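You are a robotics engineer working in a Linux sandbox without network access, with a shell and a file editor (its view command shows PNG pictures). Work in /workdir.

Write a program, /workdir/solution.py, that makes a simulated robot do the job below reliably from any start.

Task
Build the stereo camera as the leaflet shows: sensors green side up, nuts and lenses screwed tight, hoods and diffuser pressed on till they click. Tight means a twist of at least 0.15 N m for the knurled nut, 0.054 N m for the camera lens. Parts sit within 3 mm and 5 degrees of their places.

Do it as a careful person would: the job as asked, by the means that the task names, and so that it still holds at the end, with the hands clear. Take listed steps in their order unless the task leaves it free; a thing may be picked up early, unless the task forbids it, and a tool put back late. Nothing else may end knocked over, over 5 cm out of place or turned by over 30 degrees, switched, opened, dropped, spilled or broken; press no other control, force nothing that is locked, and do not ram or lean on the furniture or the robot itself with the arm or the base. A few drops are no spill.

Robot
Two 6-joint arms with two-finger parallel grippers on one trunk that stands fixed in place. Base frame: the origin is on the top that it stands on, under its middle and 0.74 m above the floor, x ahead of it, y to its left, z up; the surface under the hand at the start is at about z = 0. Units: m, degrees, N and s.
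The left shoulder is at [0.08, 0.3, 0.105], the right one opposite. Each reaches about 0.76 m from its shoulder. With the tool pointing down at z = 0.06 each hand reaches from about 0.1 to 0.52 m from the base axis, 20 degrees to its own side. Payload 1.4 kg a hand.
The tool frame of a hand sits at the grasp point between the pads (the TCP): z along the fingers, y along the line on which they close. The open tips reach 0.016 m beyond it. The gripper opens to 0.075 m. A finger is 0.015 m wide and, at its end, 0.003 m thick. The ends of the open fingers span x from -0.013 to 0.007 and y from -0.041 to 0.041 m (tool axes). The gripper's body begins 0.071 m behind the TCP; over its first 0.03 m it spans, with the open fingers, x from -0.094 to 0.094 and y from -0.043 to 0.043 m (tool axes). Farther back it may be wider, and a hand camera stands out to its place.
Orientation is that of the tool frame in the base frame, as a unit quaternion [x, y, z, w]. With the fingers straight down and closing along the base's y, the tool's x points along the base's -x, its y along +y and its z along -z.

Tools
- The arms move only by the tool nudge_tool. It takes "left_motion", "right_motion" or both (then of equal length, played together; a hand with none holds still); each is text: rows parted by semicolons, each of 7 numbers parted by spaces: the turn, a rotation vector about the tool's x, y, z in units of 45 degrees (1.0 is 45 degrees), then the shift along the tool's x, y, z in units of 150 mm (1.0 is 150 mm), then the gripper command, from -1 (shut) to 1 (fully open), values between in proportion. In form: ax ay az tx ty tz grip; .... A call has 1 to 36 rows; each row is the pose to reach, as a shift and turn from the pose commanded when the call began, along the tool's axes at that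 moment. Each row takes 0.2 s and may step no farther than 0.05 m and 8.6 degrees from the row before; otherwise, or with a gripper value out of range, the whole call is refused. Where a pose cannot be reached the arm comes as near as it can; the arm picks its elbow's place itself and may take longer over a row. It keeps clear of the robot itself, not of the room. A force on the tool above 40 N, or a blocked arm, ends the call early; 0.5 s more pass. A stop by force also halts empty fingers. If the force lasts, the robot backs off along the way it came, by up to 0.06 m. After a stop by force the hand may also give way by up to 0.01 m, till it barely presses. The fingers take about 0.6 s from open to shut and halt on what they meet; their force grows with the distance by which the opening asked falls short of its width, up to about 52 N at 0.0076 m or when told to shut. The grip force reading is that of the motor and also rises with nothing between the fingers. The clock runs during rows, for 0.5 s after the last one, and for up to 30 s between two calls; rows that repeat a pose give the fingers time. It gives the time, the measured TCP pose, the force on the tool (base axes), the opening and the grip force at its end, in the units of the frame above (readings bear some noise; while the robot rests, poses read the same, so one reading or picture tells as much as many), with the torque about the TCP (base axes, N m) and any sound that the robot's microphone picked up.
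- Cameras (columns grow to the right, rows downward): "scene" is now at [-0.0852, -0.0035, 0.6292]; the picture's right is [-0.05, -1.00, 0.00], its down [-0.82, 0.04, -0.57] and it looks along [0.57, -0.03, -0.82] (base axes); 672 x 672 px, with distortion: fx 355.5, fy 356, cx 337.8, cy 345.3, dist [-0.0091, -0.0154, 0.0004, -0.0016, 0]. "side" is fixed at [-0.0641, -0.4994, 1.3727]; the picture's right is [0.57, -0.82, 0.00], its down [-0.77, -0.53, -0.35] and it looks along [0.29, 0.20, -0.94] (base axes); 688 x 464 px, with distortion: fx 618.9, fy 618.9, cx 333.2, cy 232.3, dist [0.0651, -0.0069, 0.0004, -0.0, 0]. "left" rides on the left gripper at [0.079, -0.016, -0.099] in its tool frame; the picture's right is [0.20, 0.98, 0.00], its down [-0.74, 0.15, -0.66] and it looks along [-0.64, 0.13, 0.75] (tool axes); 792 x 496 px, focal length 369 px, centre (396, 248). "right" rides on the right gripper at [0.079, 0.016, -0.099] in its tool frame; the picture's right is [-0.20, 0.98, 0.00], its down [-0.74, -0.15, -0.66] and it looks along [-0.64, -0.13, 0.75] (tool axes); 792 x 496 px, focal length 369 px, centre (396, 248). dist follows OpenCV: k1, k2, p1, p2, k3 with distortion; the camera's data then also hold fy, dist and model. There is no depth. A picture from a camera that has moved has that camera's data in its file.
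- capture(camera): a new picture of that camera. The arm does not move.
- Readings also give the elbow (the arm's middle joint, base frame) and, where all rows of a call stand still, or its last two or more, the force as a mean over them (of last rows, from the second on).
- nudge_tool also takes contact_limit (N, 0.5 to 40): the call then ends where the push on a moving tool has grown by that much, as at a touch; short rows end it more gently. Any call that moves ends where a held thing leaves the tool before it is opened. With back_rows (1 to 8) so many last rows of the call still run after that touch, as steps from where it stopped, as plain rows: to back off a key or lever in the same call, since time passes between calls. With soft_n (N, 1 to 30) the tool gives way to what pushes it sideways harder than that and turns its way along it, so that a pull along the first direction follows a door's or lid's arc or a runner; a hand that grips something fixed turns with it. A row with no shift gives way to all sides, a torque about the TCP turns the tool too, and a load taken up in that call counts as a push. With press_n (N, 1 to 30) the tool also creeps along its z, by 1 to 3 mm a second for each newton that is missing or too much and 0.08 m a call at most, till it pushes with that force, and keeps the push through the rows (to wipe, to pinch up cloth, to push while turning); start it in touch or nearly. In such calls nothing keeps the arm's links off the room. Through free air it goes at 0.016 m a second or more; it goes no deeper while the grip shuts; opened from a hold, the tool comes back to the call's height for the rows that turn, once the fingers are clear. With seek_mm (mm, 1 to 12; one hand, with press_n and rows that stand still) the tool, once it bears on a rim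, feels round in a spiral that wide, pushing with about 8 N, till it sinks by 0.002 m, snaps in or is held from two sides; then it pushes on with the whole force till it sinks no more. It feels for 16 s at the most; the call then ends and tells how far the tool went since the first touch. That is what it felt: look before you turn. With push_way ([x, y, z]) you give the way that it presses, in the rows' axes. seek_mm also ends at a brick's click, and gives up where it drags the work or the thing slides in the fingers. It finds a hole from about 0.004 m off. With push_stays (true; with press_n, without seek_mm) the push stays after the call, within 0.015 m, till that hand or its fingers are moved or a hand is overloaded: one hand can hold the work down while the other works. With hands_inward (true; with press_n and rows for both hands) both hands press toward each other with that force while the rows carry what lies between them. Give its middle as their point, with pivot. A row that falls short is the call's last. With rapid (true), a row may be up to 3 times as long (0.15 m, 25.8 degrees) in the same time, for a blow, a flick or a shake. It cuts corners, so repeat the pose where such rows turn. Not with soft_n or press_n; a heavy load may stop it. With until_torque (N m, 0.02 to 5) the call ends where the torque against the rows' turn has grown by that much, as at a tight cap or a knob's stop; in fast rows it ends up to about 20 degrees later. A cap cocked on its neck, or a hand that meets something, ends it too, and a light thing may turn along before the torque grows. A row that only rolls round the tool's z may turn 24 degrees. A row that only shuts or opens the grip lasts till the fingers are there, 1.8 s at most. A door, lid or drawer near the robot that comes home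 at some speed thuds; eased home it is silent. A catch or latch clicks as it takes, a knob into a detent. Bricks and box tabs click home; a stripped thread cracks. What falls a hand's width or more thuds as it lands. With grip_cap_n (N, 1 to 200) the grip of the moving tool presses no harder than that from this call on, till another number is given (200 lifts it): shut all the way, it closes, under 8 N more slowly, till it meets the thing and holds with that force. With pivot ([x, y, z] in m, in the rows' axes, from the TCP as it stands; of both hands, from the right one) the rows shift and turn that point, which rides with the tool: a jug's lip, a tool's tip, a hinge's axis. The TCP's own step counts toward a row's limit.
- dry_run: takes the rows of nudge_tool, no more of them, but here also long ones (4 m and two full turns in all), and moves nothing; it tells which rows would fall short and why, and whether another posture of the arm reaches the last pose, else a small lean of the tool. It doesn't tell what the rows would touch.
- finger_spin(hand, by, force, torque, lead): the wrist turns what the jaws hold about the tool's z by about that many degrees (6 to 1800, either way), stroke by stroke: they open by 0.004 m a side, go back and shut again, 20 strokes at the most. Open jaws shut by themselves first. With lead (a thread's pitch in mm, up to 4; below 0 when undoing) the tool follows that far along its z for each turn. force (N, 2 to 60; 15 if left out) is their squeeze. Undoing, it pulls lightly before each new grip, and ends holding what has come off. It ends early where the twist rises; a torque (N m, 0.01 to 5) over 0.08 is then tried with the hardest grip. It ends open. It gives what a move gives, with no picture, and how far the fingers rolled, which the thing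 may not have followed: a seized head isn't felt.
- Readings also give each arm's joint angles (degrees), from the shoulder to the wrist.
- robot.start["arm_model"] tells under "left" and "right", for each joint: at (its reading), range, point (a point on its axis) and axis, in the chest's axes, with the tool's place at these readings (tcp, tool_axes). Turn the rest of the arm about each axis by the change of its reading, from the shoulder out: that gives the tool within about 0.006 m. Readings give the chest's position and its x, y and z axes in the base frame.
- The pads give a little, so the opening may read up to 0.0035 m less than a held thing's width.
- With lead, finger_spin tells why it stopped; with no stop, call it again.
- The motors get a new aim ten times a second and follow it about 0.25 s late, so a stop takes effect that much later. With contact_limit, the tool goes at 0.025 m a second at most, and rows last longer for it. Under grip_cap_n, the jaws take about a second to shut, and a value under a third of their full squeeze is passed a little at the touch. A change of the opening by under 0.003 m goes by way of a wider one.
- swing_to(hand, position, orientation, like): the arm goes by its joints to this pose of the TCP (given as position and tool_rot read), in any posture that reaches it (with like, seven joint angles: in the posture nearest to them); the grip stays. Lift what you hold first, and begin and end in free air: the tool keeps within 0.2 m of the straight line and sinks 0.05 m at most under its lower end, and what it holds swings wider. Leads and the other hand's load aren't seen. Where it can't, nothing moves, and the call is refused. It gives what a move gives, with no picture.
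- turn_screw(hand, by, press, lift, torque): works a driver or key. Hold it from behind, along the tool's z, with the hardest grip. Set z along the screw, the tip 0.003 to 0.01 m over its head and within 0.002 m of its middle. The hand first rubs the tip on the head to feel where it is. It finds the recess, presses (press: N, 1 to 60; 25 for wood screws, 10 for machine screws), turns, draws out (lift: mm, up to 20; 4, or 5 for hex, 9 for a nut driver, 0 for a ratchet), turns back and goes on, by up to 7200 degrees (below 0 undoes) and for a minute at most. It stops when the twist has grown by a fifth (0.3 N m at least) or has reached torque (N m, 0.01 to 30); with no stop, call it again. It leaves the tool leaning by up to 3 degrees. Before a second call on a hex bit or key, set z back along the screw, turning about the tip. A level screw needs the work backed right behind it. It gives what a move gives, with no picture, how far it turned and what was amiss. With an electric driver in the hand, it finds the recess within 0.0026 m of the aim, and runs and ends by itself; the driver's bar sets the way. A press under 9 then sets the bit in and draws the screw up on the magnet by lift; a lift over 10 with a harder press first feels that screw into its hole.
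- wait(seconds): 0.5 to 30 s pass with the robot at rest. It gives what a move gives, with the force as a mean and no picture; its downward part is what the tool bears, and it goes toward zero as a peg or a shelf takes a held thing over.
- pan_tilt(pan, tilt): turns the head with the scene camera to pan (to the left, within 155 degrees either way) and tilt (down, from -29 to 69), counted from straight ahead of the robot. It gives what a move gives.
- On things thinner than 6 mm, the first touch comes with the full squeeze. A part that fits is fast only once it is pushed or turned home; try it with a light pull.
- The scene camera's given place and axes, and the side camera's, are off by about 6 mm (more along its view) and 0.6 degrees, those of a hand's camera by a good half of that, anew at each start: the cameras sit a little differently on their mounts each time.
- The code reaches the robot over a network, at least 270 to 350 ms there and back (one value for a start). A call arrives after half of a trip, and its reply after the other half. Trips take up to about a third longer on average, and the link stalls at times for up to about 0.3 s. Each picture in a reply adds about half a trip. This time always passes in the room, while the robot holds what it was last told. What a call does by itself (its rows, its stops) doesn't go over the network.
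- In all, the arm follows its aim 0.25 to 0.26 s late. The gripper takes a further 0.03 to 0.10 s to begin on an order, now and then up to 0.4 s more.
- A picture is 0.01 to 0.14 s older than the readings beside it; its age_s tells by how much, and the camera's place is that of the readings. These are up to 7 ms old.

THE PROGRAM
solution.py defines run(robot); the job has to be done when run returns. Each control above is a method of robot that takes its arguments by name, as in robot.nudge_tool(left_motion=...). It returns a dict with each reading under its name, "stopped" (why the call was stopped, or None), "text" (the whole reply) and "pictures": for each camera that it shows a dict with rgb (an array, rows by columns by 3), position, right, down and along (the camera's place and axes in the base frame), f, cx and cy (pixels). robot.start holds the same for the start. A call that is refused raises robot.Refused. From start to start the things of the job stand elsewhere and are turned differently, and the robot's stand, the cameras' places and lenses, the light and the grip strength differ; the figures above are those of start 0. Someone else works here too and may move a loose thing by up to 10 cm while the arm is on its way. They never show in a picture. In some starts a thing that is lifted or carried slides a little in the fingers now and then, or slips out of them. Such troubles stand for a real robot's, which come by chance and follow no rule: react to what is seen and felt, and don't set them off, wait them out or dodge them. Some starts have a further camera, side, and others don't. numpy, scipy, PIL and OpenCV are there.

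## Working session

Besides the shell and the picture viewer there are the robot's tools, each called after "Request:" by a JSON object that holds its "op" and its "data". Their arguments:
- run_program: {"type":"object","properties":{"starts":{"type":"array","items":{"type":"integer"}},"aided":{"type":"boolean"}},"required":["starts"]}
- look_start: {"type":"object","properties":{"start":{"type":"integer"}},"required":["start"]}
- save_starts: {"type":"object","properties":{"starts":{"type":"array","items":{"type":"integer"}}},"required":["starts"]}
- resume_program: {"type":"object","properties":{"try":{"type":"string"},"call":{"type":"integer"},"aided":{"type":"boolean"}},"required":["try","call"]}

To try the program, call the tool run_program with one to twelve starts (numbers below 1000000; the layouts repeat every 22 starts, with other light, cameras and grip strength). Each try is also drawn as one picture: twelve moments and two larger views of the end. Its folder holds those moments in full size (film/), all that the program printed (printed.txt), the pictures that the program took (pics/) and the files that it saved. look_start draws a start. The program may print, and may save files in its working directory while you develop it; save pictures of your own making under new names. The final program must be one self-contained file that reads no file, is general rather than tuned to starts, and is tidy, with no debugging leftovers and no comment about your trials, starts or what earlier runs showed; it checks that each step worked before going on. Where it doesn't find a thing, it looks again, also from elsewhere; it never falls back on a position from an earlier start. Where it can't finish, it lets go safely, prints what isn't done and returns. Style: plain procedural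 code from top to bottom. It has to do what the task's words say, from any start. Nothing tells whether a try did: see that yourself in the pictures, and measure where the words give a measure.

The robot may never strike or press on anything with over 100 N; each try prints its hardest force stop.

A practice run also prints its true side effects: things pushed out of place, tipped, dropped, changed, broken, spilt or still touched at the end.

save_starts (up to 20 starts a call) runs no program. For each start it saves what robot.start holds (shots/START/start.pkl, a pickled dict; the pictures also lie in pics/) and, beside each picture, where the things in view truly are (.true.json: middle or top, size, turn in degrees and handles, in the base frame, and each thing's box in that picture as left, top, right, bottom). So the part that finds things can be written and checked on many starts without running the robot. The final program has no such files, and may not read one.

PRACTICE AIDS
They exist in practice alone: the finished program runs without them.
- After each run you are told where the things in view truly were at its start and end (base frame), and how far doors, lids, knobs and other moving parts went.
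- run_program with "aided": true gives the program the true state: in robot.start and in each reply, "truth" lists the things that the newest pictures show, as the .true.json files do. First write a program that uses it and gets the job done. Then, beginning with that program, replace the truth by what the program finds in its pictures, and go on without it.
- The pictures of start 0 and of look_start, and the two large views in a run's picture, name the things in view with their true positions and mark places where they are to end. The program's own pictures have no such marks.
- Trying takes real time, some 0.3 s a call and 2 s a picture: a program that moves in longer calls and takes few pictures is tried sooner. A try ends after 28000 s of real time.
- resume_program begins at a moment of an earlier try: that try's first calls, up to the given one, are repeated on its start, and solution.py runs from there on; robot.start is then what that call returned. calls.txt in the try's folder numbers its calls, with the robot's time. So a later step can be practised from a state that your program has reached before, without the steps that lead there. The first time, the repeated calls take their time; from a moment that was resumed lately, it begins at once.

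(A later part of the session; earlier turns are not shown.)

```bash
cd /workdir && cat src/e_views.py src/g_space.py
```

```text
# ---------------------------------------------------------------- pictures and calibration

def given_pose(picture):
    axes = np.c_[picture["right"], picture["down"], picture["along"]]
    return frame(Rotation.from_matrix(axes).as_matrix(), 1000 * np.array(picture["position"]))


def camera_motion(shot):
    """Where a shot's camera stood, and how that moves with each of its errors (shift, turn)."""
    owner = shot.owner
    if owner.hand is None:
        T = shot.given @ twist(owner.error)
        axes, centre = T[:3, :3].T, T[:3, 3]
        return T, np.block([[axes, 0 * axes], [np.cross(centre, axes), axes]])
    tool, points, axes = true_chain(owner, shot.q, shot.load)
    joints, unit = np.c_[np.cross(points, axes), axes], np.eye(3)
    return tool @ owner.mount, np.block([[joints], [joints[1:5] * shot.load[:, None]], [unit, 0 * unit],
                                         [np.cross(arm_base(owner.hand), unit), unit]])


def refresh(view):
    """Brings a view up to date with the calibration."""
    place_camera(view, camera_motion(view.shot)[0])
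    view.covered = np.zeros(view.rgb.shape[:2], bool)
    if view.shot.owner.hand:
        view.tool = view.pose @ inverse(view.shot.owner.mount)
        view.covered = gripper_mask(view, view.tool, view.opening)
    return view


def develop(photo):
    """The view for a photo: its camera's pose, and the images by which colours and edges are found."""
    smooth = cv2.GaussianBlur(np.sqrt(photo.rgb.astype(np.float32) + 8) * 16, (0, 0), 0.7)
    tones = tones_of(photo.rgb)
    return refresh(Record(**vars(photo), photo=photo, f=photo.shot.f, centre=photo.shot.centre,
                          tones=tones - table_tone(tones, photo.shot.owner.tone), smooth=smooth))


def look(world, owner):
    """Takes a picture with an arm's camera or with the head's."""
    name = owner.hand or "scene"
    picture = world.robot.capture(camera=name)["pictures"][name]
    rgb, f, centre = picture["rgb"], picture["f"], np.array([picture["cx"], picture["cy"]]) - 0.5
    if "dist" in picture:
        lens = [np.array([[f, 0, centre[0]], [0, fy, centre[1]], [0, 0, 1]]) for fy in (picture["fy"], f)]
        rgb = cv2.undistort(rgb, lens[0], np.array(picture["dist"]), None, lens[1])
    shot = Record(owner=owner, given=given_pose(picture), f=f, centre=centre)
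    photo = Record(shot=shot, rgb=rgb, joints={hand: joints_for(hand, arm.reading) for hand, arm in world.arms.items()})
    if owner.hand:
        shot.q = joints_for(owner.hand, shot.given @ inverse(owner.given_mount))
        shot.load = gravity_load(owner.hand, shot.q)
        photo.opening = owner.opening
    return develop(photo)


def add_sighting(world, view, thing, T):
    """Records that a thing on the table shows as if it stood at T."""
    points = np.array([[0, 0, 0.7 * thing.kind.height]])
    if "plate" in thing.kind.name:
        points = visible_edges(view, thing.kind.shape, T)[0]
        points = points[np.argsort(points[:, 0])[np.linspace(0, len(points) - 1, 6).astype(int)]]
    for point, pixel in zip(points, project(view, apply(T, points))[0]):
        world.sightings.append(Record(shot=view.shot, spot=thing.spot, point=point, pixel=pixel))


def calibrate(world, rounds=3):
    """Finds the errors of arms and head, and the things' places, that best explain all sightings."""
    seen = world.sightings
    owners = [*world.arms.values(), world.head]
    spots = list({id(s.spot): s.spot for s in seen}.values())
    shots = {id(s.shot): s.shot for s in seen}
    sizes = [len(o.error) for o in owners] + [3] * len(spots)
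    columns = {id(item): np.arange(end - size, end)
               for item, size, end in zip(owners + spots, sizes, np.cumsum(sizes))}
    prior = np.concatenate([o.sigma for o in owners] + [(200, 200, 0.5)] * len(spots)) ** -2.0
    f = np.array([s.shot.f for s in seen])
    measured = np.array([s.pixel - s.shot.centre for s in seen]) / f[:, None]
    for number in range(rounds):
        cameras = {key: camera_motion(shot) for key, shot in shots.items()}
        C = np.array([cameras[id(s.shot)][0] for s in seen])
        X = np.array([apply(s.spot.pose, s.point) for s in seen])
        moves = np.zeros((len(seen), 3, len(prior)))
        for s, x, move in zip(seen, X, moves):
            slopes, lever = cameras[id(s.shot)][1], x - s.spot.pose[:3, 3]
            skew = np.array([[0, -x[2], x[1]], [x[2], 0, -x[0]], [-x[1], x[0], 0]])
            move[:, columns[id(s.shot.owner)]] = skew @ slopes[:, 3:].T - slopes[:, :3].T
            move[:2, columns[id(s.spot)]] = (1, 0, -lever[1]), (0, 1, lever[0])
        local = np.einsum("nji,nj->ni", C[:, :3, :3], X - C[:, :3, 3])
        moves = np.einsum("nji,njk->nik", C[:, :3, :3], moves)
        expected = local[:, :2] / local[:, 2:]
        noise = np.hypot(0.0025, 0.4 / local[:, 2:])
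        misfit = (measured - expected) / noise
        J = (moves[:, :2] - expected[:, :, None] * moves[:, 2:]) / (local[:, 2:] * noise)[:, :, None]
        weights = np.repeat(1 / (1 + (length(misfit) / (2 * 2 ** (rounds - 1 - number))) ** 2), 2)
        J, errors = J.reshape(-1, len(prior)), np.concatenate([o.error for o in owners] + [np.zeros(3 * len(spots))])
        step = np.linalg.solve(J.T @ (J * weights[:, None]) + np.diag(prior),
                               J.T @ (weights * misfit.ravel()) - prior * errors)
        for owner in owners:
            owner.error = owner.error + step[columns[id(owner)]]
        for spot in spots:
            dx, dy, dyaw = step[columns[id(spot)]]
            spot.pose = pose(dx, dy) @ spot.pose @ pose(yaw=dyaw)
    return length(misfit)


def calibrate_mount(arm, view):
    """Finds the camera's place on the hand from the fingers' outline; False if that is not clear."""
    sigma = (3, 3, 3, 0.3 * DEG, 0.3 * DEG, 0.3 * DEG)
    fits = [fit_edges(view, lambda T: finger_edges(view, view.opening, T),
                      twist([*depth * view.pose[:3, 2], 0, 0, 0]) @ view.tool, sigma, search=25)
            for depth in (-6, 0, 6)]
    tool, support, _ = max(fits, key=lambda fit: fit[1])
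    if support > 0.7:
        arm.mount = inverse(tool) @ view.pose
    return support > 0.7


def new_world(robot):
    """All that is known of the robot, the table and the job, as it is before the first look."""
    start = robot.start
    world = Record(robot=robot, arms={}, things=[], sightings=[], surveyed=False,
                   head=Record(hand=None, error=np.zeros(6), sigma=np.r_[5, 5, 8, np.full(3, 0.6 * DEG)]),
                   leaflet=None, heights=new_map(TALL), work_kind=KINDS["back plate"], work_yaw=0.0,
                   to_do=[(step, place) for step in STEPS for place in step.places],
                   placed=False, lost=None, missed=[], clicked=False, aim=None, failed=[], seater=None)
    for hand in SIDE:
        world.arms[hand] = Record(hand=hand, error=np.zeros(16), sigma=ARM_ERROR, grip=1.0, load=None)
    note(world, start)
    for hand, arm in world.arms.items():
        arm.command, arm.aim_is_exact = arm.reading, False
        arm.mount = arm.given_mount = inverse(arm.reading) @ given_pose(start["pictures"][hand])
    for owner in (world.head, *world.arms.values()):
        owner.tone = table_tone(tones_of(start["pictures"][owner.hand or "scene"]["rgb"]))
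    return world


# ---------------------------------------------------------------- room to move

CRUISE = 60.0  # an empty hand keeps this far from the table
CARRY = 20.0  # a part is carried this low, where nothing is in its way
LEVELS = (130, 100, 80, 60, 45, 30, 20, 10, 0)
TALL = 160.0  # the height assumed where no picture tells
OUTWARD = (40, 20, 0, -20, 60, 80)  # bearings for a parked arm, in degrees


def finger_cloud():
    """Points on the +y finger and its carriage, counted from its pad."""
    points = []
    for z in (TIP, 12.8, 6, 0, -6, -12.6, -20, -28, -35, -50, -71):
        back = np.interp(-z, (-TIP, -12.8, 35, 50), (0, -6.6, -49, -94))
        thickness = np.interp(-z, (-TIP, 12.6, 50), (2.7, 7.5, 27))
        points += [(x, y, z) for x in np.linspace(back, 6.4, 3 + int(-back / 11)) for y in (0, thickness)]
    return np.array(points)


FINGER_CLOUD = finger_cloud()
HAND_BODY = np.mgrid[-94:6:4j, -43:43:3j, -95:-71:2j].reshape(3, -1).T
HAND_CAMERA = np.mgrid[-12:12:3j, -12:12:3j, -22:0:2j].reshape(3, -1).T


def hull_of(arm, opening, load=None):
    """Points on a hand and on what it holds, and the balls that are to be kept off the robot, in the tool's frame."""
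    points = [(FINGER_CLOUD + (0, opening / 2, 0)) * (1, side, 1) for side in (-1, 1)]
    held = apply(load.pose, outline(load.kind.shape, np.array([1e3, 0, 1e3]), 14)[:, :3]) if load else np.zeros((0, 3))
    return Record(points=np.vstack([*points, HAND_BODY, apply(arm.mount, HAND_CAMERA), held]),
                  balls=np.vstack([hand_balls(arm.hand, opening), np.c_[held, np.zeros(len(held))][::3]]))


def new_map(value=0.0):
    return np.full(MAP_SIZE[::-1], value, np.float32)


def map_at(image, points):
    column, row = np.clip(np.round(to_cells(points)).astype(int), 0, np.array(MAP_SIZE) - 1).T
    return image[row, column]


def map_points(mask, step=1):
    return np.argwhere(mask[::step, ::step])[:, ::-1] * step * CELL + MAP_CORNER


def widened(image, margin):
    return cv2.dilate(image, cv2.getStructuringElement(cv2.MORPH_ELLIPSE, (2 * int(margin / CELL) + 1,) * 2))


def without_slivers(image, width):
    return cv2.morphologyEx(np.float32(image), cv2.MORPH_OPEN, np.ones((int(width / CELL) | 1,) * 2))


def carve(world, view):
    """Lowers the map of heights to the lines along which a view shows bare table, a wooden rest or a flat part."""
    bare, wood = (np.uint8(likeness(view.tones, colour) * ~view.covered > 0.5) for colour in ("table", "wood"))
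    low = cv2.morphologyEx(bare | np.uint8(without_slivers(wood, 6)), cv2.MORPH_CLOSE, np.ones((3, 3)))
    bare = cv2.erode(bare, np.ones((2, 2)))
    for thing in world.things:
        if thing.kind.height < 10:
            fill_solid(view, low, apply(thing.spot.pose, corners_of(thing.kind.shape[0], 2)))
    for z in LEVELS:
        if z < view.pose[2, 3] - 40:
            clear = from_above(view, low * ~view.covered if z >= 30 else bare, z) > 0.5
            np.minimum(world.heights, z, out=world.heights, where=clear)


def map_room(world, views):
    """Finds the table top, and the planes that bound the wall and the leaflet before it."""
    patches = np.uint8(without_slivers(world.heights == 0, 30))
    _, labels, stats, _ = cv2.connectedComponentsWithStats(patches)
    largest = labels == 1 + stats[1:, cv2.CC_STAT_AREA].argmax()
    corners = cv2.boxPoints(cv2.minAreaRect(np.float32(map_points(largest))))
    world.table = new_map()
    fill_hull(world.table, to_cells(corners), 1)
    wall = find_wall(views, corners)
    world.leaflet = find_leaflet(views, wall)
    faces = [(-0.866, 0, 0.5, 0), (0.99, 0, 0.139, -183), (0, 1, 0, -210), (0, -1, 0, -210), (0, 0, 1, -257),
             (0, 0, -1, 0)]
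    world.solids = [faces @ inverse(world.leaflet), [(-1, 0, 0, 10)] @ inverse(wall)]


def heights_of(placed):
    """A map of the heights of shapes, each given with its pose."""
    heights = new_map()
    solids = [apply(T, corners_of(e)) for shape, T in placed for e in shape if e.z1 > e.z0]
    for corners in sorted(solids, key=lambda corners: corners[:, 2].max()):
        fill_hull(heights, to_cells(corners), corners[:, 2].max())
    return heights


def obstacles(world, without=None, idle=False):
    """What is in the way: height maps with a tight and a wide margin, and a map of unknown things.

    With idle, each arm reckons with the other one as parked.
    """
    feet = [(ARM_FEET + [rod(0, 0, 0, 20, 60, ANY)], pose())]
    things = [(thing.kind.shape, thing.spot.pose) for thing in world.things]
    explained = heights_of(feet + things + [([rod(60, y, 0, 1, 62, ANY) for y in (-300, 300)], pose())])
    fill_hull(explained, to_cells(apply(world.leaflet, LEAFLET)), 1)
    unknown = without_slivers(world.heights * world.table * (widened(explained, 6) == 0), 6)
    solid = heights_of(feet + [placed for placed, thing in zip(things, world.things) if thing is not without])
    postures = [arm.rest if idle else joints_for(arm.hand, arm.reading) for arm in world.arms.values()]
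    others = [np.vstack([KEEP_OUT, robot_balls(hand, q, OPEN_HAND)]) for hand, q in zip(world.arms, postures)]
    return Record(tight=widened(np.maximum(solid, without_slivers(unknown * (unknown > 45), 14)), 2),
                  wide=widened(np.maximum(solid, unknown), 14), unknown=unknown,
                  solids=world.solids, others=dict(zip(world.arms, others[::-1])), failed=world.failed)


def in_room(arm, q, hull):
    """Balls (x, y, z, radius) round an arm and its hand at these readings, from the middle of the upper arm on."""
    points = apply(true_chain(arm, q, gravity_load(arm.hand, q))[0], hull.points)
    return np.vstack([arm_balls(arm.hand, q)[3:], np.c_[points, np.zeros(len(points))]])


def lack_of_height(space, arm, balls):
    """How far each of these balls must rise to travel safely."""
    floor = CARRY if arm.load else CRUISE
    return np.maximum(map_at(space.wide, balls) + 18, floor) - balls[:, 2] + balls[:, 3]


def depths_in(space, arm, balls, tight=False):
    """How deep each of these balls reaches into the room's things, with a tight or a wide margin round them."""
    depths = [(5 if tight else 18) + balls[:, 3] - (balls[:, :3] @ faces[:, :3].T + faces[:, 3]).max(1)
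              for faces in space.solids]
    if tight:
        return np.max([*depths, map_at(space.tight, balls) - 0.5 - balls[:, 2] + balls[:, 3]], axis=0)
    return np.max([*depths, lack_of_height(space, arm, balls)], axis=0)


def self_gap(space, arm, q, hull):
    """How much nearer to itself the robot lets the arm come than it is at these readings."""
    balls = robot_balls(arm.hand, q, hull.balls)
    return min((length(some[:, None, :3] - others[:, :3]) - some[:, 3:] - others[:, 3]).min()
               for some, others in ((balls[4:], space.others[arm.hand]), (balls[-len(hull.balls):], balls[:7])))


def intrusion(space, arm, q, hull, tight=False):
    """How deep the arm at these readings reaches into anything."""
    return max(depths_in(space, arm, in_room(arm, q, hull), tight).max(),
               (-2 if tight else 10) - self_gap(space, arm, q, hull))


def ladder(space, arm, T, hull, way=UP):
    """Poses from T out till the hand is above everything: along a way where that is free, and else straight up."""
    def rung(T):
        U = within_reach(arm, T)
        return None if U is None else Record(aim=T, pose=U, balls=in_room(arm, joints_at(arm, U), hull)[7:])

    rungs, last = [], rung(T)
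    while last and len(rungs) < 40:
        rungs.append(last)
        if lack_of_height(space, arm, last.balls).max() <= 0:
            break
        bearable, last = np.maximum(depths_in(space, arm, last.balls), 0), rung(pose(*5 * way) @ last.aim)
        if way[2] < 0.999 and (last is None or (depths_in(space, arm, last.balls) > bearable).any()):
            last = rung(raised(rungs[-1].aim, 5)) or last
    return [one.pose for one in rungs]


def rise(world, space, arm, way=UP):
    """Lifts the hand till it is above everything."""
    poses = ladder(space, arm, true_pose(arm, arm.command), hull_of(arm, arm.opening, arm.load), way)
    if len(poses) > 1:
        follow(world, arm, poses[:0:-2][::-1])


def by_joints(hand, stations, step):
    """Joint angles from station to station, by which the tool moves about step at a time."""
    out = [stations[0]]
    for a, b in zip(stations, stations[1:]):
        fine = [chain(hand, q)[0] for q in np.linspace(a, b, 9)]
        distance, turned = np.max([apart(A, B) for A, B in zip(fine, fine[1:])], axis=0) * 8
        out += list(np.linspace(a, b, 2 + int(max(distance / step, turned / (7 * DEG))))[1:])
    return out


def low_routes(space, arm, start, goal, hull):
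    """Ways on which a held part keeps close over what lies under it, the lowest and shortest first."""
    middle, choices = chain(arm.hand, (start + goal) / 2)[0], []
    aside = min(70, 0.3 * apart(chain(arm.hand, start)[0], chain(arm.hand, goal)[0])[0])
    for x, y in np.mgrid[-2:3, -2:3].reshape(2, -1).T * aside if aside > 20 else [(0, 0)]:
        via = joints_for(arm.hand, pose(x, y) @ middle)
        if slack(via) > 0:
            way = by_joints(arm.hand, [start, via, goal], 18)
            lacks = np.array([lack_of_height(space, arm, in_room(arm, q, hull)[7:]).max() for q in way])
            apart_by = np.abs(np.subtract.outer(*[range(len(way))] * 2))
            lacks = (lacks - 15 * np.maximum(apart_by - 1, 0)).max(1)
            poses = [raised(chain(arm.hand, q)[0], lack + 1) for q, lack in zip(way, lacks)]
            choices.append((sum(T[2, 3] for T in poses), poses))
    for _, poses in sorted(choices, key=lambda choice: choice[0])[:8]:
        yield [joints_for(arm.hand, T) for T in poses] + [goal]


def high_routes(hand, start, goal):
    """Ways between two sets of joint angles, the shortest detours first."""
    def drawn_in(q, share, roll):
        return np.r_[q[:5] + share * np.r_[0, DEG * np.array([-20, 20, -8, 0]) - q[1:5]], roll]

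    detours = [[]] + [[q - (0, lift * DEG, 0, 0, 0, 0) for q in (start, goal)] for lift in (3, 7, 14)]
    detours += [[drawn_in(start, share, first), drawn_in(goal, share, second)]
                for share in (0.3, 0.6, 1.0) for first, second in ((start[5], goal[5]), (0, 0))]
    random = np.random.default_rng(0)
    detours += [[drawn_in(q, random.uniform(0, 1), random.uniform(-1.6, 1.6)) + random.normal(0, 12 * DEG, 6)
                 for q in (start, goal)] for _ in range(40)]
    for stations in detours:
        yield by_joints(hand, [start, *stations, goal], 34)


def routes(space, arm, goal, hull):
    """Free ways to the goal's joint angles. Next to its ends, a way may be as narrow as they are."""
    start, narrow = joints_for(arm.hand, arm.command), []
    ends = np.maximum([intrusion(space, arm, q, hull) for q in (start, goal)], 0)
    for ways in (low_routes(space, arm, start, goal, hull) if arm.load else [], high_routes(arm.hand, start, goal)):
        for way in ways:
            if min(slack(q) for q in way) < min(0, slack(start)):
                continue
            places = np.array([chain(arm.hand, q)[0][:3, 3] for q in way])
            allowed = 2 + (ends * (length(places[:, None] - places[[0, -1]]) < 80)).max(1)
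            depths = np.array([intrusion(space, arm, q, hull) for q in way])
            if (depths <= allowed).all():
                yield way
            elif (depths <= allowed + 10).all():
                narrow.append((np.maximum(depths - allowed, 0).sum(), way))
    yield from (way for _, way in sorted(narrow, key=lambda choice: choice[0])[:4])


def travel(world, space, arm, goal, opening=None, then=()):
    """Takes the hand up and over to the goal's joint angles, if the robot also admits the poses to follow then."""
    rise(world, space, arm)
    if not arm.aim_is_exact:
        take_aim(world, arm, arm.command)
    if opening and abs(opening - arm.opening) > 2:
        set_opening(world, arm, opening)
    after = [reading_for(arm, T) for T in then]
    for way in routes(space, arm, goal, hull_of(arm, arm.opening, arm.load)):
        commands = [chain(arm.hand, q)[0] for q in way]
        admitted = admits(world, arm, commands + after)
        if admitted == len(commands + after):
            play_through(world, arm, commands, opening=opening)
            return
        if admitted >= len(commands) - 1:
            break
    raise NoWay("no free way was found")


def park(world, arm, bearings=OUTWARD, lean=-18):
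    """Raises an arm out of the way, turned outward as far as there is room."""
    space, hull = obstacles(world), hull_of(arm, 75)
    postures = [DEG * np.array([SIDE[arm.hand] * bearing, lean, -44 - 0.45 * lean, -8, 0, 0]) for bearing in bearings]
    arm.rest = min(postures, key=lambda q: max(0, intrusion(space, arm, q, hull)))
    if np.abs(joints_for(arm.hand, arm.command) - arm.rest).max() > 3 * DEG:
        travel(world, space, arm, arm.rest)
```

```bash
cd /workdir && cat src/h_survey.py src/i_plan.py
```

```text
# ---------------------------------------------------------------- keeping track of the things

def known(world, kind):
    """The things of a kind, the most trusted first."""
    return sorted((thing for thing in world.things if thing.kind.name == kind.name), key=lambda thing: -thing.trust)


def forget(world, things):
    world.things = [thing for thing in world.things if not any(thing is other for other in things)]


def miss(world, kind, T, trusted=True):
    """Notes that a part is no longer at T. If it truly was, it may now lie anywhere round there."""
    world.missed.append(Record(kind=kind, place=T[:3, 3], to_check=trusted))
    if trusted:
        np.maximum(world.heights, heights_of([([rod(0, 0, 0, 45, 110, ANY)], pose(*T[:2, 3]))]), out=world.heights)


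def give_up(world, thing):
    forget(world, [thing])
    miss(world, thing.kind, thing.spot.pose, thing.trust > 0.6 and world.surveyed)


def grounded(view, one, thing):
    """The upright pose in which a detection would show as it does: as high as the thing, or else as is usual."""
    rest, middle = thing.spot.pose[2, 3] if thing else one.kind.rest, 0.7 * one.kind.shape[0].z1
    x, y, _ = on_level(view, project(view, apply(one.pose, (0, 0, middle)))[0], rest + middle)
    return pose(x, y, rest, yaw_of(one.pose))


def facing_like(kind, T, yaw):
    """Of the poses that are alike for this kind, the one nearest to a yaw."""
    lack = wrap(yaw - yaw_of(T))
    return T @ pose(yaw=lack - (wrap(lack, kind.period) if kind.period else 0))


def pair_up(world, view, found, doubt):
    """Pairs detections with known things that lie within doubt of them and agree on a common shift."""
    pairs = [(one, thing, (grounded(view, one, thing) - thing.spot.pose)[:2, 3])
             for one in found for thing in known(world, one.kind)
             if one.thing is None and thing.shot is not view.shot and not astray(thing)]
    pairs = [pair for pair in pairs if length(pair[2]) < doubt + 3 * pair[0].grain]
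    if not pairs:
        return
    shifts = np.array([shift for _, _, shift in pairs])
    agreement = np.exp(-(length(shifts[:, None] - shifts) / (8 + doubt / 4)) ** 2)
    agreement = agreement[(agreement.sum(1) - length(shifts) / (4 * doubt)).argmax()]
    for k in np.argsort(-agreement):
        one, thing, _ = pairs[k]
        if agreement[k] > 0.1 and one.thing is None and thing.shot is not view.shot:
            one.thing, thing.shot = thing, view.shot
            one.pose = facing_like(one.kind, one.pose, yaw_of(thing.spot.pose))
            add_sighting(world, view, thing, one.pose)
    before = view.pose
    calibrate(world)
    place_camera(view, camera_motion(view.shot)[0])
    for one in found:
        one.pose = view.pose @ inverse(before) @ one.pose


def take_note(world, view, one):
    """Lets a detection improve the thing that it shows, or enter as a new thing in place of its rivals."""
    T, trust, thing = grounded(view, one, one.thing), one.score - 0.1 * one.grain, one.thing
    if thing and length((T - thing.spot.pose)[:2, 3]) < 3 + 2 * one.grain:
        if trust > thing.trust and one.kind.radius < 50:
            thing.spot.pose = pose(*thing.spot.pose[:3, 3], yaw_of(T))
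        thing.trust = max(thing.trust, trust)
        return
    if trust < 0.48 and any(gone.kind is one.kind and length(gone.place - T[:3, 3]) < 30 for gone in world.missed):
        return
    rivals = [other for other in world.things if other is thing or overlap(one.kind, T, other.kind, other.spot.pose)
              or (other.kind.name == one.kind.name and one.kind.radius > 50)]
    if all(trust > other.trust or other.kind.name == one.kind.name for other in rivals):
        forget(world, rivals)
        world.things.append(Record(kind=one.kind, spot=Record(pose=T), trust=trust, shot=view.shot))
        add_sighting(world, view, world.things[-1], one.pose)


def find_plate(world, view, kind, doubt):
    """Detections of a plate: followed from where it is known to be, or else looked for afresh."""
    def fitted(poses, share):
        for T in poses:
            pixels, depth = project(view, apply(T, np.linspace((-120, 0, 5), (120, 0, 5), 13)))
            if np.mean(in_picture(view, pixels) & (depth > 50)) > share:
                T, support, _ = fit_shape(view, kind.shape, T, (6, 6, 3, DEG, DEG, 3 * DEG),
                                          search=int(doubt), reaches=(6, 4, 3, 2, 1.5))
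                if support > 0.62:
                    return [Record(kind=kind, pose=T, score=support, thing=None, grain=depth.mean() / view.f)]
        return []

    if any(astray(thing) for thing in known(world, kind)):
        return []
    last = [thing.spot.pose for thing in known(world, kind)]
    return fitted(last, 0.35) or fitted([facing_like(kind, one.pose, yaw_of(last[0]) if last else world.work_yaw)
                                         for one in detect(view, [kind]) if one.colours > 0.45], 0.6)


def shows_table(view, thing):
    """Whether a view shows bare table where the thing should stand."""
    body = thing.kind.shape[0]
    pixels, depth = project(view, apply(thing.spot.pose, rim(body, (body.z0 + body.z1) / 2, -2)))
    tones = cv2.remap(view.tones, np.float32(pixels[None]), None, cv2.INTER_LINEAR)
    return depth.min() > 50 and in_picture(view, pixels).all() and likeness(tones, "table").mean() > 0.85


def on_work(world, view, one):
    """Whether a detection is only a part that is built in already."""
    middle = apply(one.pose, [(0, 0, one.kind.height / 2)])
    return any(hidden(work.kind.shape, apply(inverse(work.spot.pose), view.pose[:3, 3]),
                      apply(inverse(work.spot.pose), middle), 2)[0] for work in known(world, world.work_kind))


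def observe(world, view, around=None, doubts=(12,)):
    """Brings things, calibration and maps up to date with a view.

    doubts tell how far off the view may be at first. False if it shows too little to go by.
    """
    kinds = list({step.kind.name: step.kind for step, _ in world.to_do}.values())
    if any(arm.load for arm in world.arms.values()):
        kinds = []
    found = [one for one in detect(cover(world, view), [kind for kind in kinds if kind.radius < 50], around)
             if one.score > 0.55 and not on_work(world, view, one)]
    for doubt in doubts:
        pair_up(world, view, found, doubt)
    if doubts[0] > 12 and view.shot.owner.hand and sum(one.thing is not None for one in found) < 2:
        return False
    for kind in [world.work_kind] + [kind for kind in kinds if kind.radius > 50]:
        found += find_plate(world, view, kind, 12)
    pair_up(world, view, found, 12)
    for one in found:
        take_note(world, view, one)
    for thing in world.things:
        if thing.shot is not view.shot and shows_table(view, thing):
            give_up(world, thing)
    if world.surveyed or view.shot.owner is world.head:
        carve(world, view)
    return True


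def head_views(world, pans=(0, 50, -50)):
    """Turns the head to each pan and takes a picture."""
    views = []
    for pan in pans:
        note(world, world.robot.pan_tilt(pan=pan, tilt=58))
        views.append(look(world, world.head))
    return views


def look_round(world, pans=(0, 50, -50)):
    for view in head_views(world, pans):
        observe(world, view)


def look_at_room(world):
    """Maps the table, the wall and the leaflet anew with the head's camera; returns its views."""
    views, world.leaflet = head_views(world), None
    for view in views:
        carve(world, cover(world, view))
    map_room(world, views)
    return views


def look_behind_arms(world):
    """Leans the arms forward and looks at what they hid; returns the photos."""
    photos = []
    for arm in world.arms.values():
        with suppress(NoWay):
            park(world, arm, (-25, -10, 5, -40), lean=25)
        view, = head_views(world, [55 * SIDE[arm.hand]])
        observe(world, view)
        photos.append(view.photo)
        park(world, arm)
    return photos


def in_sight(world, eye, places):
    """Which of these places the leaflet, where it is next to them, does not hide from an eye."""
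    points = places + np.arange(0, 61, 6)[:, None, None] * (eye - places) / length(eye - places)[:, None]
    return (points @ world.solids[0][:, :3].T + world.solids[0][:, 3]).max(2).min(0) > 0


def look_from_aside(world, arm, targets, taken):
    """Takes a hand to a posture, unlike those taken, from which its camera sees many targets; returns which."""
    random, hull, choices = np.random.default_rng(len(taken)), hull_of(arm, 75), []
    space, view = obstacles(world), Record(**vars(arm.blank))
    for _ in range(600):
        bearing, radius, z, roll, pitch = random.uniform((-2.3, 130, 95, -1.7, 0), (2.3, 560, 170, 1.7, 0.6))
        x, y, _ = arm_base(arm.hand) + radius * about(2, bearing)[:, 0]
        T = leaned(arm.hand, tool_down(x, y, z, bearing + roll), pitch * random.integers(2))
        q = joints_for(arm.hand, T)
        if slack(q) > 8 * DEG:
            place_camera(view, T @ arm.mount)
            pixels, depth = project(view, targets)
            worth = in_picture(view, pixels) * (depth > 60) * np.minimum(1, 280 / np.maximum(depth, 1)) ** 2
            worth *= in_sight(world, view.pose[:3, 3], targets)
            novelty = min([1.2] + [length((q - other) * (1, 1, 1, 1, 1, 0.6)) for other in taken])
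            choices.append((np.sqrt(worth.sum()) * novelty, T, worth > 0.4))
    for _, T, in_view in sorted(choices, key=lambda choice: -choice[0]):
        q = joints_at(arm, T)
        if slack(q) > 0 and intrusion(space, arm, q, hull) <= (0 if world.surveyed else -12):
            taken.append(q)
            travel(world, space, arm, q, 75)
            return in_view
    raise NoWay("there is no place to look from")


def calibrate_arm(world, arm):
    """Looks at the things from several sides, to learn where the hand and its camera truly are; returns the photos."""
    set_opening(world, arm, 75)
    view, taken, photos, mounted = look(world, arm), [], [], False
    arm.blank = Record(f=view.f, centre=view.centre, covered=view.covered)
    for _ in range(10):
        targets = np.vstack([apply(thing.spot.pose, [(x, 0, 10)]) for thing in world.things
                             for x in ((-100, 0, 100) if thing.kind.radius > 50 else (0,))])
        with suppress(NoWay):
            look_from_aside(world, arm, targets, taken)
            view = look(world, arm)
            mounted = mounted or calibrate_mount(arm, view)
            if observe(world, refresh(view), doubts=((70, 30, 12), (35, 12), (20, 12))[min(len(photos), 2)]):
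                photos.append(view.photo)
        if len(photos) == 5:
            break
    park(world, arm)
    return photos


def look_into_shadows(world, arm):
    """Looks at the places next to parts, on an arm's side, that no picture has shown to be free."""
    taken = []
    for _ in range(3):
        places = map_points(obstacles(world).unknown > 45, 4)
        gaps = length(places[:, None] - [thing.spot.pose[:2, 3] for thing in world.things]).min(1)
        places = places[(gaps < 50) & (SIDE[arm.hand] * places[:, 1] > 0)]
        if len(places) > 4:
            with suppress(NoWay):
                look_from_aside(world, arm, np.c_[places, np.full(len(places), 10)], taken)
                observe(world, look(world, arm))
    park(world, arm)


def survey(world):
    """Finds the things and what stands round them, and calibrates head and arms."""
    look_at_room(world)
    for arm in world.arms.values():
        above = [within_reach(arm, raised(arm.command, z)) for z in np.arange(10, 320 - arm.command[2, 3], 30)]
        follow(world, arm, [T for T in above if T is not None])
    for arm in world.arms.values():
        park(world, arm)
    for view in look_at_room(world):
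        observe(world, refresh(view), doubts=(35, 12))
    photos = look_behind_arms(world) + [photo for arm in world.arms.values() for photo in calibrate_arm(world, arm)]
    world.heights = new_map(TALL)
    for photo in photos:
        carve(world, cover(world, develop(photo)))
    for view in look_at_room(world):
        observe(world, refresh(view))
    world.surveyed = True
    for arm in world.arms.values():
        look_into_shadows(world, arm)


# ---------------------------------------------------------------- planning grips

PITCHES = DEG * np.array([0, 12, -12, 18, -18, 24, -24, 30, -30, 35, -35, 45, 50, 54, 57])
RIGHTING = (-40, -45, 57, 62)  # pitches of the grips that take a part lying on its side and can stand it up
MOVING = (90, -90, 110, -110, 72, -72, -130, 148)  # of those that can only lay a toppled part on its side
ROOM = 12.0  # how much wider than a part the fingers open
TIP_CORNERS = np.array([(6.4, 0, 15.1), (5, 0, TIP), (-6.6, 0, 12.8)])


def grip_at(point, tip, yaw, pitch):
    """The tool's pose with its pads on either side of a point (x, y), and its lowest corner at the height tip."""
    T = tool_down(0, 0, 0, yaw, pitch)
    return pose(*point - apply(T, (0, 0, 10))[:2], tip - apply(T, TIP_CORNERS)[:, 2].min()) @ T


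def turns_of(kind):
    return [pose(yaw=yaw) for yaw in np.arange(0, 2 * np.pi - 0.01, kind.period or 15 * DEG)]


def strain(space, arm, poses, hull):
    """How awkward it is for an arm to pass these poses; infinite if it cannot."""
    if any(slack(joints_for(arm.hand, T)) < -10 * DEG for T in poses):
        return np.inf
    joints = [joints_at(arm, T) for T in poses]
    least = min(slack(q) for q in joints)
    if least < 2 * DEG or any(intrusion(space, arm, q, hull, tight=True) > 0 for q in joints):
        return np.inf
    hand = apply(poses[0], hull.points)
    crowding = sum(np.mean(hand[:, 2] < map_at(heights, hand)) for heights in (space.wide, space.unknown))
    failures = sum(np.exp(-np.sum(np.divide(apart(poses[0], T), spread) ** 2))
                   for other, T in space.failed if other is arm for spread in ((40, 25 * DEG), (10, 3 * DEG)))
    limits = max(0, 1 - least / (14 * DEG)) + max(0, 1.5 - self_gap(space, arm, joints[0], hull) / 6)
    return limits + 0.1 * joints[0][5] ** 2 + 6 * crowding + 2.5 * failures


def way_in(T, top):
    """The tool's poses for taking or leaving a part at T: there, farther out, and just clear of the height top."""
    clear = np.clip((top + 8 - apply(T, TIP_CORNERS)[:, 2].min()) / max(-T[2, 2], 0.3), 8, 45)
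    return [T @ pose(z=-distance) for distance in (0, clear / 2, clear)]


def way_to(T, load):
    """way_in() for taking a part at T as load tells; the grip is raised a little where the table is in the way."""
    grip = T @ inverse(load.pose)
    tips = np.vstack([TIP_CORNERS + (0, side * (load.width + ROOM + 5) / 2, 0) for side in (-1, 1)])
    return way_in(raised(grip, np.clip(0.8 - apply(grip, tips)[:, 2].min(), 0, 7)), heights_spanned(load.kind, T)[1])


def seat_of(world, step, place):
    works = known(world, world.work_kind)
    if not works:
        raise Setback("the work is not in sight")
    return works[0].spot.pose @ pose(place, 0, step.home)


def best_seat(world, space, arm, step, place, load):
    """The least strain with which a part can be built in as it is held, and its turn on the work."""
    seat, turns, hull = seat_of(world, step, place), turns_of(step.kind), hull_of(arm, load.width + ROOM)
    strains = np.array([strain(space, arm, [raised(seat @ turned @ inverse(load.pose), z) for z in (1, step.lift + 9)],
                               hull) for turned in turns])
    if step.fix == "screw":
        strains += sum(0.25 * np.isinf(np.roll(strains, k)) for k in range(1, 9))
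    return strains.min(), turns[strains.argmin()]


def grips(world, step, pitch, rest, off=0.0):
    """Each arm with each way of holding a part that rests at a height. A flat hand has to grip it higher."""
    body = apply(grip_at(np.zeros(2), rest, 0, pitch), HAND_BODY)[:, 2].min()
    tip = max(step.tip, 0.8 - rest, min(4 - body, step.kind.shape[0].z1 - 8))
    return [(arm, Record(kind=step.kind, width=width,
                         pose=inverse(grip_at(off * about(2, yaw * DEG)[:2, 0], tip, yaw * DEG, pitch))))
            for arm in world.arms.values() for yaw, width in step.holds]


def odd_grips(world, step, pitches):
    """Each arm with each way of holding a toppled part: round its body at these pitches, or else by its ends."""
    kind, body = step.kind, max(step.kind.shape[:4], key=lambda e: e.z1 - e.z0)
    ends = pose(0, 0, kind.height / 2) @ twist((0, 0, 0, np.pi / 2, 0, 0))
    holds = [(ends, 0, kind.height)] * (pitches is MOVING)
    for (yaw, width), pitch in itertools.product(step.holds, pitches):
        height = max(body.z1 - 8, 0.7 * body.z1) if abs(pitch) < 70 else (body.z0 + body.z1) / 2
        holds.append((pose(0, 0, height, yaw * DEG), pitch * DEG, width))
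    return [(arm, Record(kind=kind, width=width, pose=inverse(centre @ tool_down(0, 0, 0, 0, pitch) @ pose(z=-10))))
            for arm in world.arms.values() for centre, pitch, width in holds]


def best_pick(space, arm, thing, load, cost, direct=False):
    """The least awkward of the plans for taking a thing so that it sits in the hand as load tells."""
    hull, plans = hull_of(arm, load.width + ROOM), []
    for turned in turns_of(thing.kind):
        poses = way_to(thing.spot.pose @ turned, load)
        distance, angle = apart(tool_pose(arm), poses[0])
        effort = strain(space, arm, poses, hull) if abs(poses[0][2, 1]) < 0.6 else np.inf
        effort += min(distance, 200) / 600 + angle / 4 + 8 * abs(poses[0][2, 1])
        plans.append(Record(thing=thing, arm=arm, load=load, turned=turned, poses=poses, direct=direct,
                            cost=cost + effort))
    return min(plans, key=lambda plan: plan.cost)


def plan_pick(world, step, place):
    """Chooses thing, arm and grip. Unless the plan is direct, the part has to be set down for the seater."""
    things = known(world, step.kind)
    things = list(filter(astray, things))[:1] or things[:sum(other is step for other, _ in world.to_do)]
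    spaces = [obstacles(world, thing, idle=True) for thing in things]
    seater, plans = None, []
    for pitch in PITCHES:
        leaning = max(pitch, -1.3 * pitch) / (12 * DEG)
        if seater and min(plan.cost for plan in plans) < leaning + 0.5:
            continue
        may_seat = abs(pitch) <= 24 * DEG or (seater is None and pitch <= 45 * DEG)
        for thing, space in zip(things, spaces):
            T = thing.spot.pose
            for arm, load in grips(world, step, pitch, T[2, 3] if T[2, 2] > 0.9 else 0):
                seat = best_seat(world, space, arm, step, place, load)[0] if may_seat else np.inf
                if seat + leaning < (seater.cost if seater else np.inf):
                    seater = Record(arm=arm, cost=seat + leaning)
                plans.append(best_pick(space, arm, thing, load, min(seat, 6) + leaning, direct=seat < 8))
    if things[0].spot.pose[2, 2] < 0.5:
        plans += [best_pick(spaces[0], arm, things[0], load, cost)
                  for pitches, cost in ((RIGHTING, 9), (MOVING, 16)) for arm, load in odd_grips(world, step, pitches)]
    elif min(plan.cost for plan in plans) > 7.5:
        for pitch, off in itertools.product(np.arange(-35, 58, 3) * DEG, step.leeway * np.array([0, -1, 1])):
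            plans += [best_pick(space, arm, thing, load, 6 + abs(pitch) / (24 * DEG) + 0.5 * (off != 0))
                      for thing, space in zip(things, spaces)
                      for arm, load in grips(world, step, pitch, thing.spot.pose[2, 3], off)]
    best = min(plans, key=lambda plan: plan.cost)
    if best.cost == np.inf:
        for thing in things:
            give_up(world, thing)
        raise Setback(f"the {step.kind.name} is out of reach")
    if seater is None:
        raise Setback(f"the {step.kind.name}'s place is out of reach")
    world.seater = seater.arm
    return best


def lies_for(load):
    """The attitudes in which a held part may be set down, the best first: upright, on its side, or as it hangs."""
    up, lies = -load.pose[2, :3], []
    if up[2] > 0.4:
        lies.append(pose())
    if abs(up[2]) < 0.9:
        level = np.r_[up[:2], 0] / length(up[:2])
        lies.append(frame([UP, np.cross(level, UP), level], 0))
    lies.append(frame((tool_down(0, 0, 0, 0, 0) @ load.pose)[:3, :3], 0))
    return [raised(lie, -heights_spanned(load.kind, lie)[0]) for lie in lies]


def resting_grip(arm, load, lie):
    """The tool's pose that holds a part on the table in the attitude lie, or so near it that it falls into it."""
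    grip, points = lie @ inverse(load.pose), hull_of(arm, load.width + ROOM).points
    for lean in np.arange(0, 13, 2) * DEG:
        T = grip @ twist((0, 0, 0, 0, -lean * np.sign(grip[2, 0]), 0))
        T = raised(T, -heights_spanned(load.kind, T @ load.pose)[0])
        if apply(T, points[points[:, 2] < -20])[:, 2].min() > 6:
            break
    return raised(T, np.clip(-apply(T, points)[:, 2].min(), 0, 12))


def can_right(world, space, kind, T):
    """Whether a part that lies on its side at T can be stood up."""
    thing = Record(kind=kind, spot=Record(pose=levelled(kind, T)))
    return any(best_pick(space, arm, thing, load, 0).cost < 3
               for arm, load in odd_grips(world, world.to_do[0][0], RIGHTING[::2]))


def plan_drop(world, space, arm, load, lie):
    """The tool's poses for setting a load down on bare table in the attitude lie, where it can be taken as needed."""
    bare = (world.heights == 0) & (world.table > 0) & (space.tight == 0)
    room = CELL * cv2.distanceTransform(np.uint8(bare), cv2.DIST_L2, 3)
    spots = map_points(room > min(load.kind.radius + 15, 0.9 * room.max()), 10)
    own, seaters = (length(spots - arm_base(one.hand)[:2]) for one in (arm, world.seater or arm))
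    awkward = (np.abs(seaters - 330) / 80 + np.abs(own - 360) / 200 + length(spots - arm.reading[:2, 3]) / 300
               + np.maximum(120 - spots[:, 0], 0) / 50 - np.minimum(map_at(room, spots), 80) / 25)
    hull, top = hull_of(arm, load.width + ROOM), heights_spanned(load.kind, lie)[1]
    grip, best = resting_grip(arm, load, lie), None
    for x, y in spots[np.argsort(awkward)[:450:3]]:
        places = [pose(x, y, 0, yaw) for yaw in np.arange(0, 360, 20) * DEG]
        ways = [way_in(raised(place @ grip, 2), top) for place in places]
        strains = [strain(space, arm, poses, hull) for poses in ways]
        for k in np.argsort(strains):
            if strains[k] < 3:
                best = best or ways[k]
                if lie[2, 2] > 0.9 or can_right(world, space, load.kind, places[k] @ lie):
                    return ways[k]
    return best


def plan_strokes(world, space, step, place):
    """The arm, its grip, and the yaws from which and to which it can best turn a part in its seat."""
    seat, notch, best = seat_of(world, step, place), 10 * DEG, None
    for pitch in PITCHES[PITCHES < 46 * DEG]:
        for arm, load in grips(world, step, pitch, step.home):
            hull = hull_of(arm, load.width + ROOM)
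            poses = [seat @ pose(yaw=k * notch) @ inverse(load.pose) for k in range(36)]
            free = [strain(space, arm, [T, raised(T, 12)], hull) < 3 for T in poses]
            for first in np.flatnonzero(free):
                count = (free[first:] + free[:first] + [False]).index(False) - 1
                worth = min(count, 18) - abs(pitch) / (4 * DEG) + (apart(tool_pose(arm), seat)[0] < 120)
                if count >= 3 and (best is None or worth > best.worth):
                    best = Record(arm=arm, load=load, worth=worth, start=(first + count) * notch, span=count * notch)
        if best and best.worth >= 15 - abs(pitch) / (4 * DEG):
            break
    if best is None:
        raise Setback(f"the {step.kind.name} is out of reach for turning")
    return best
```

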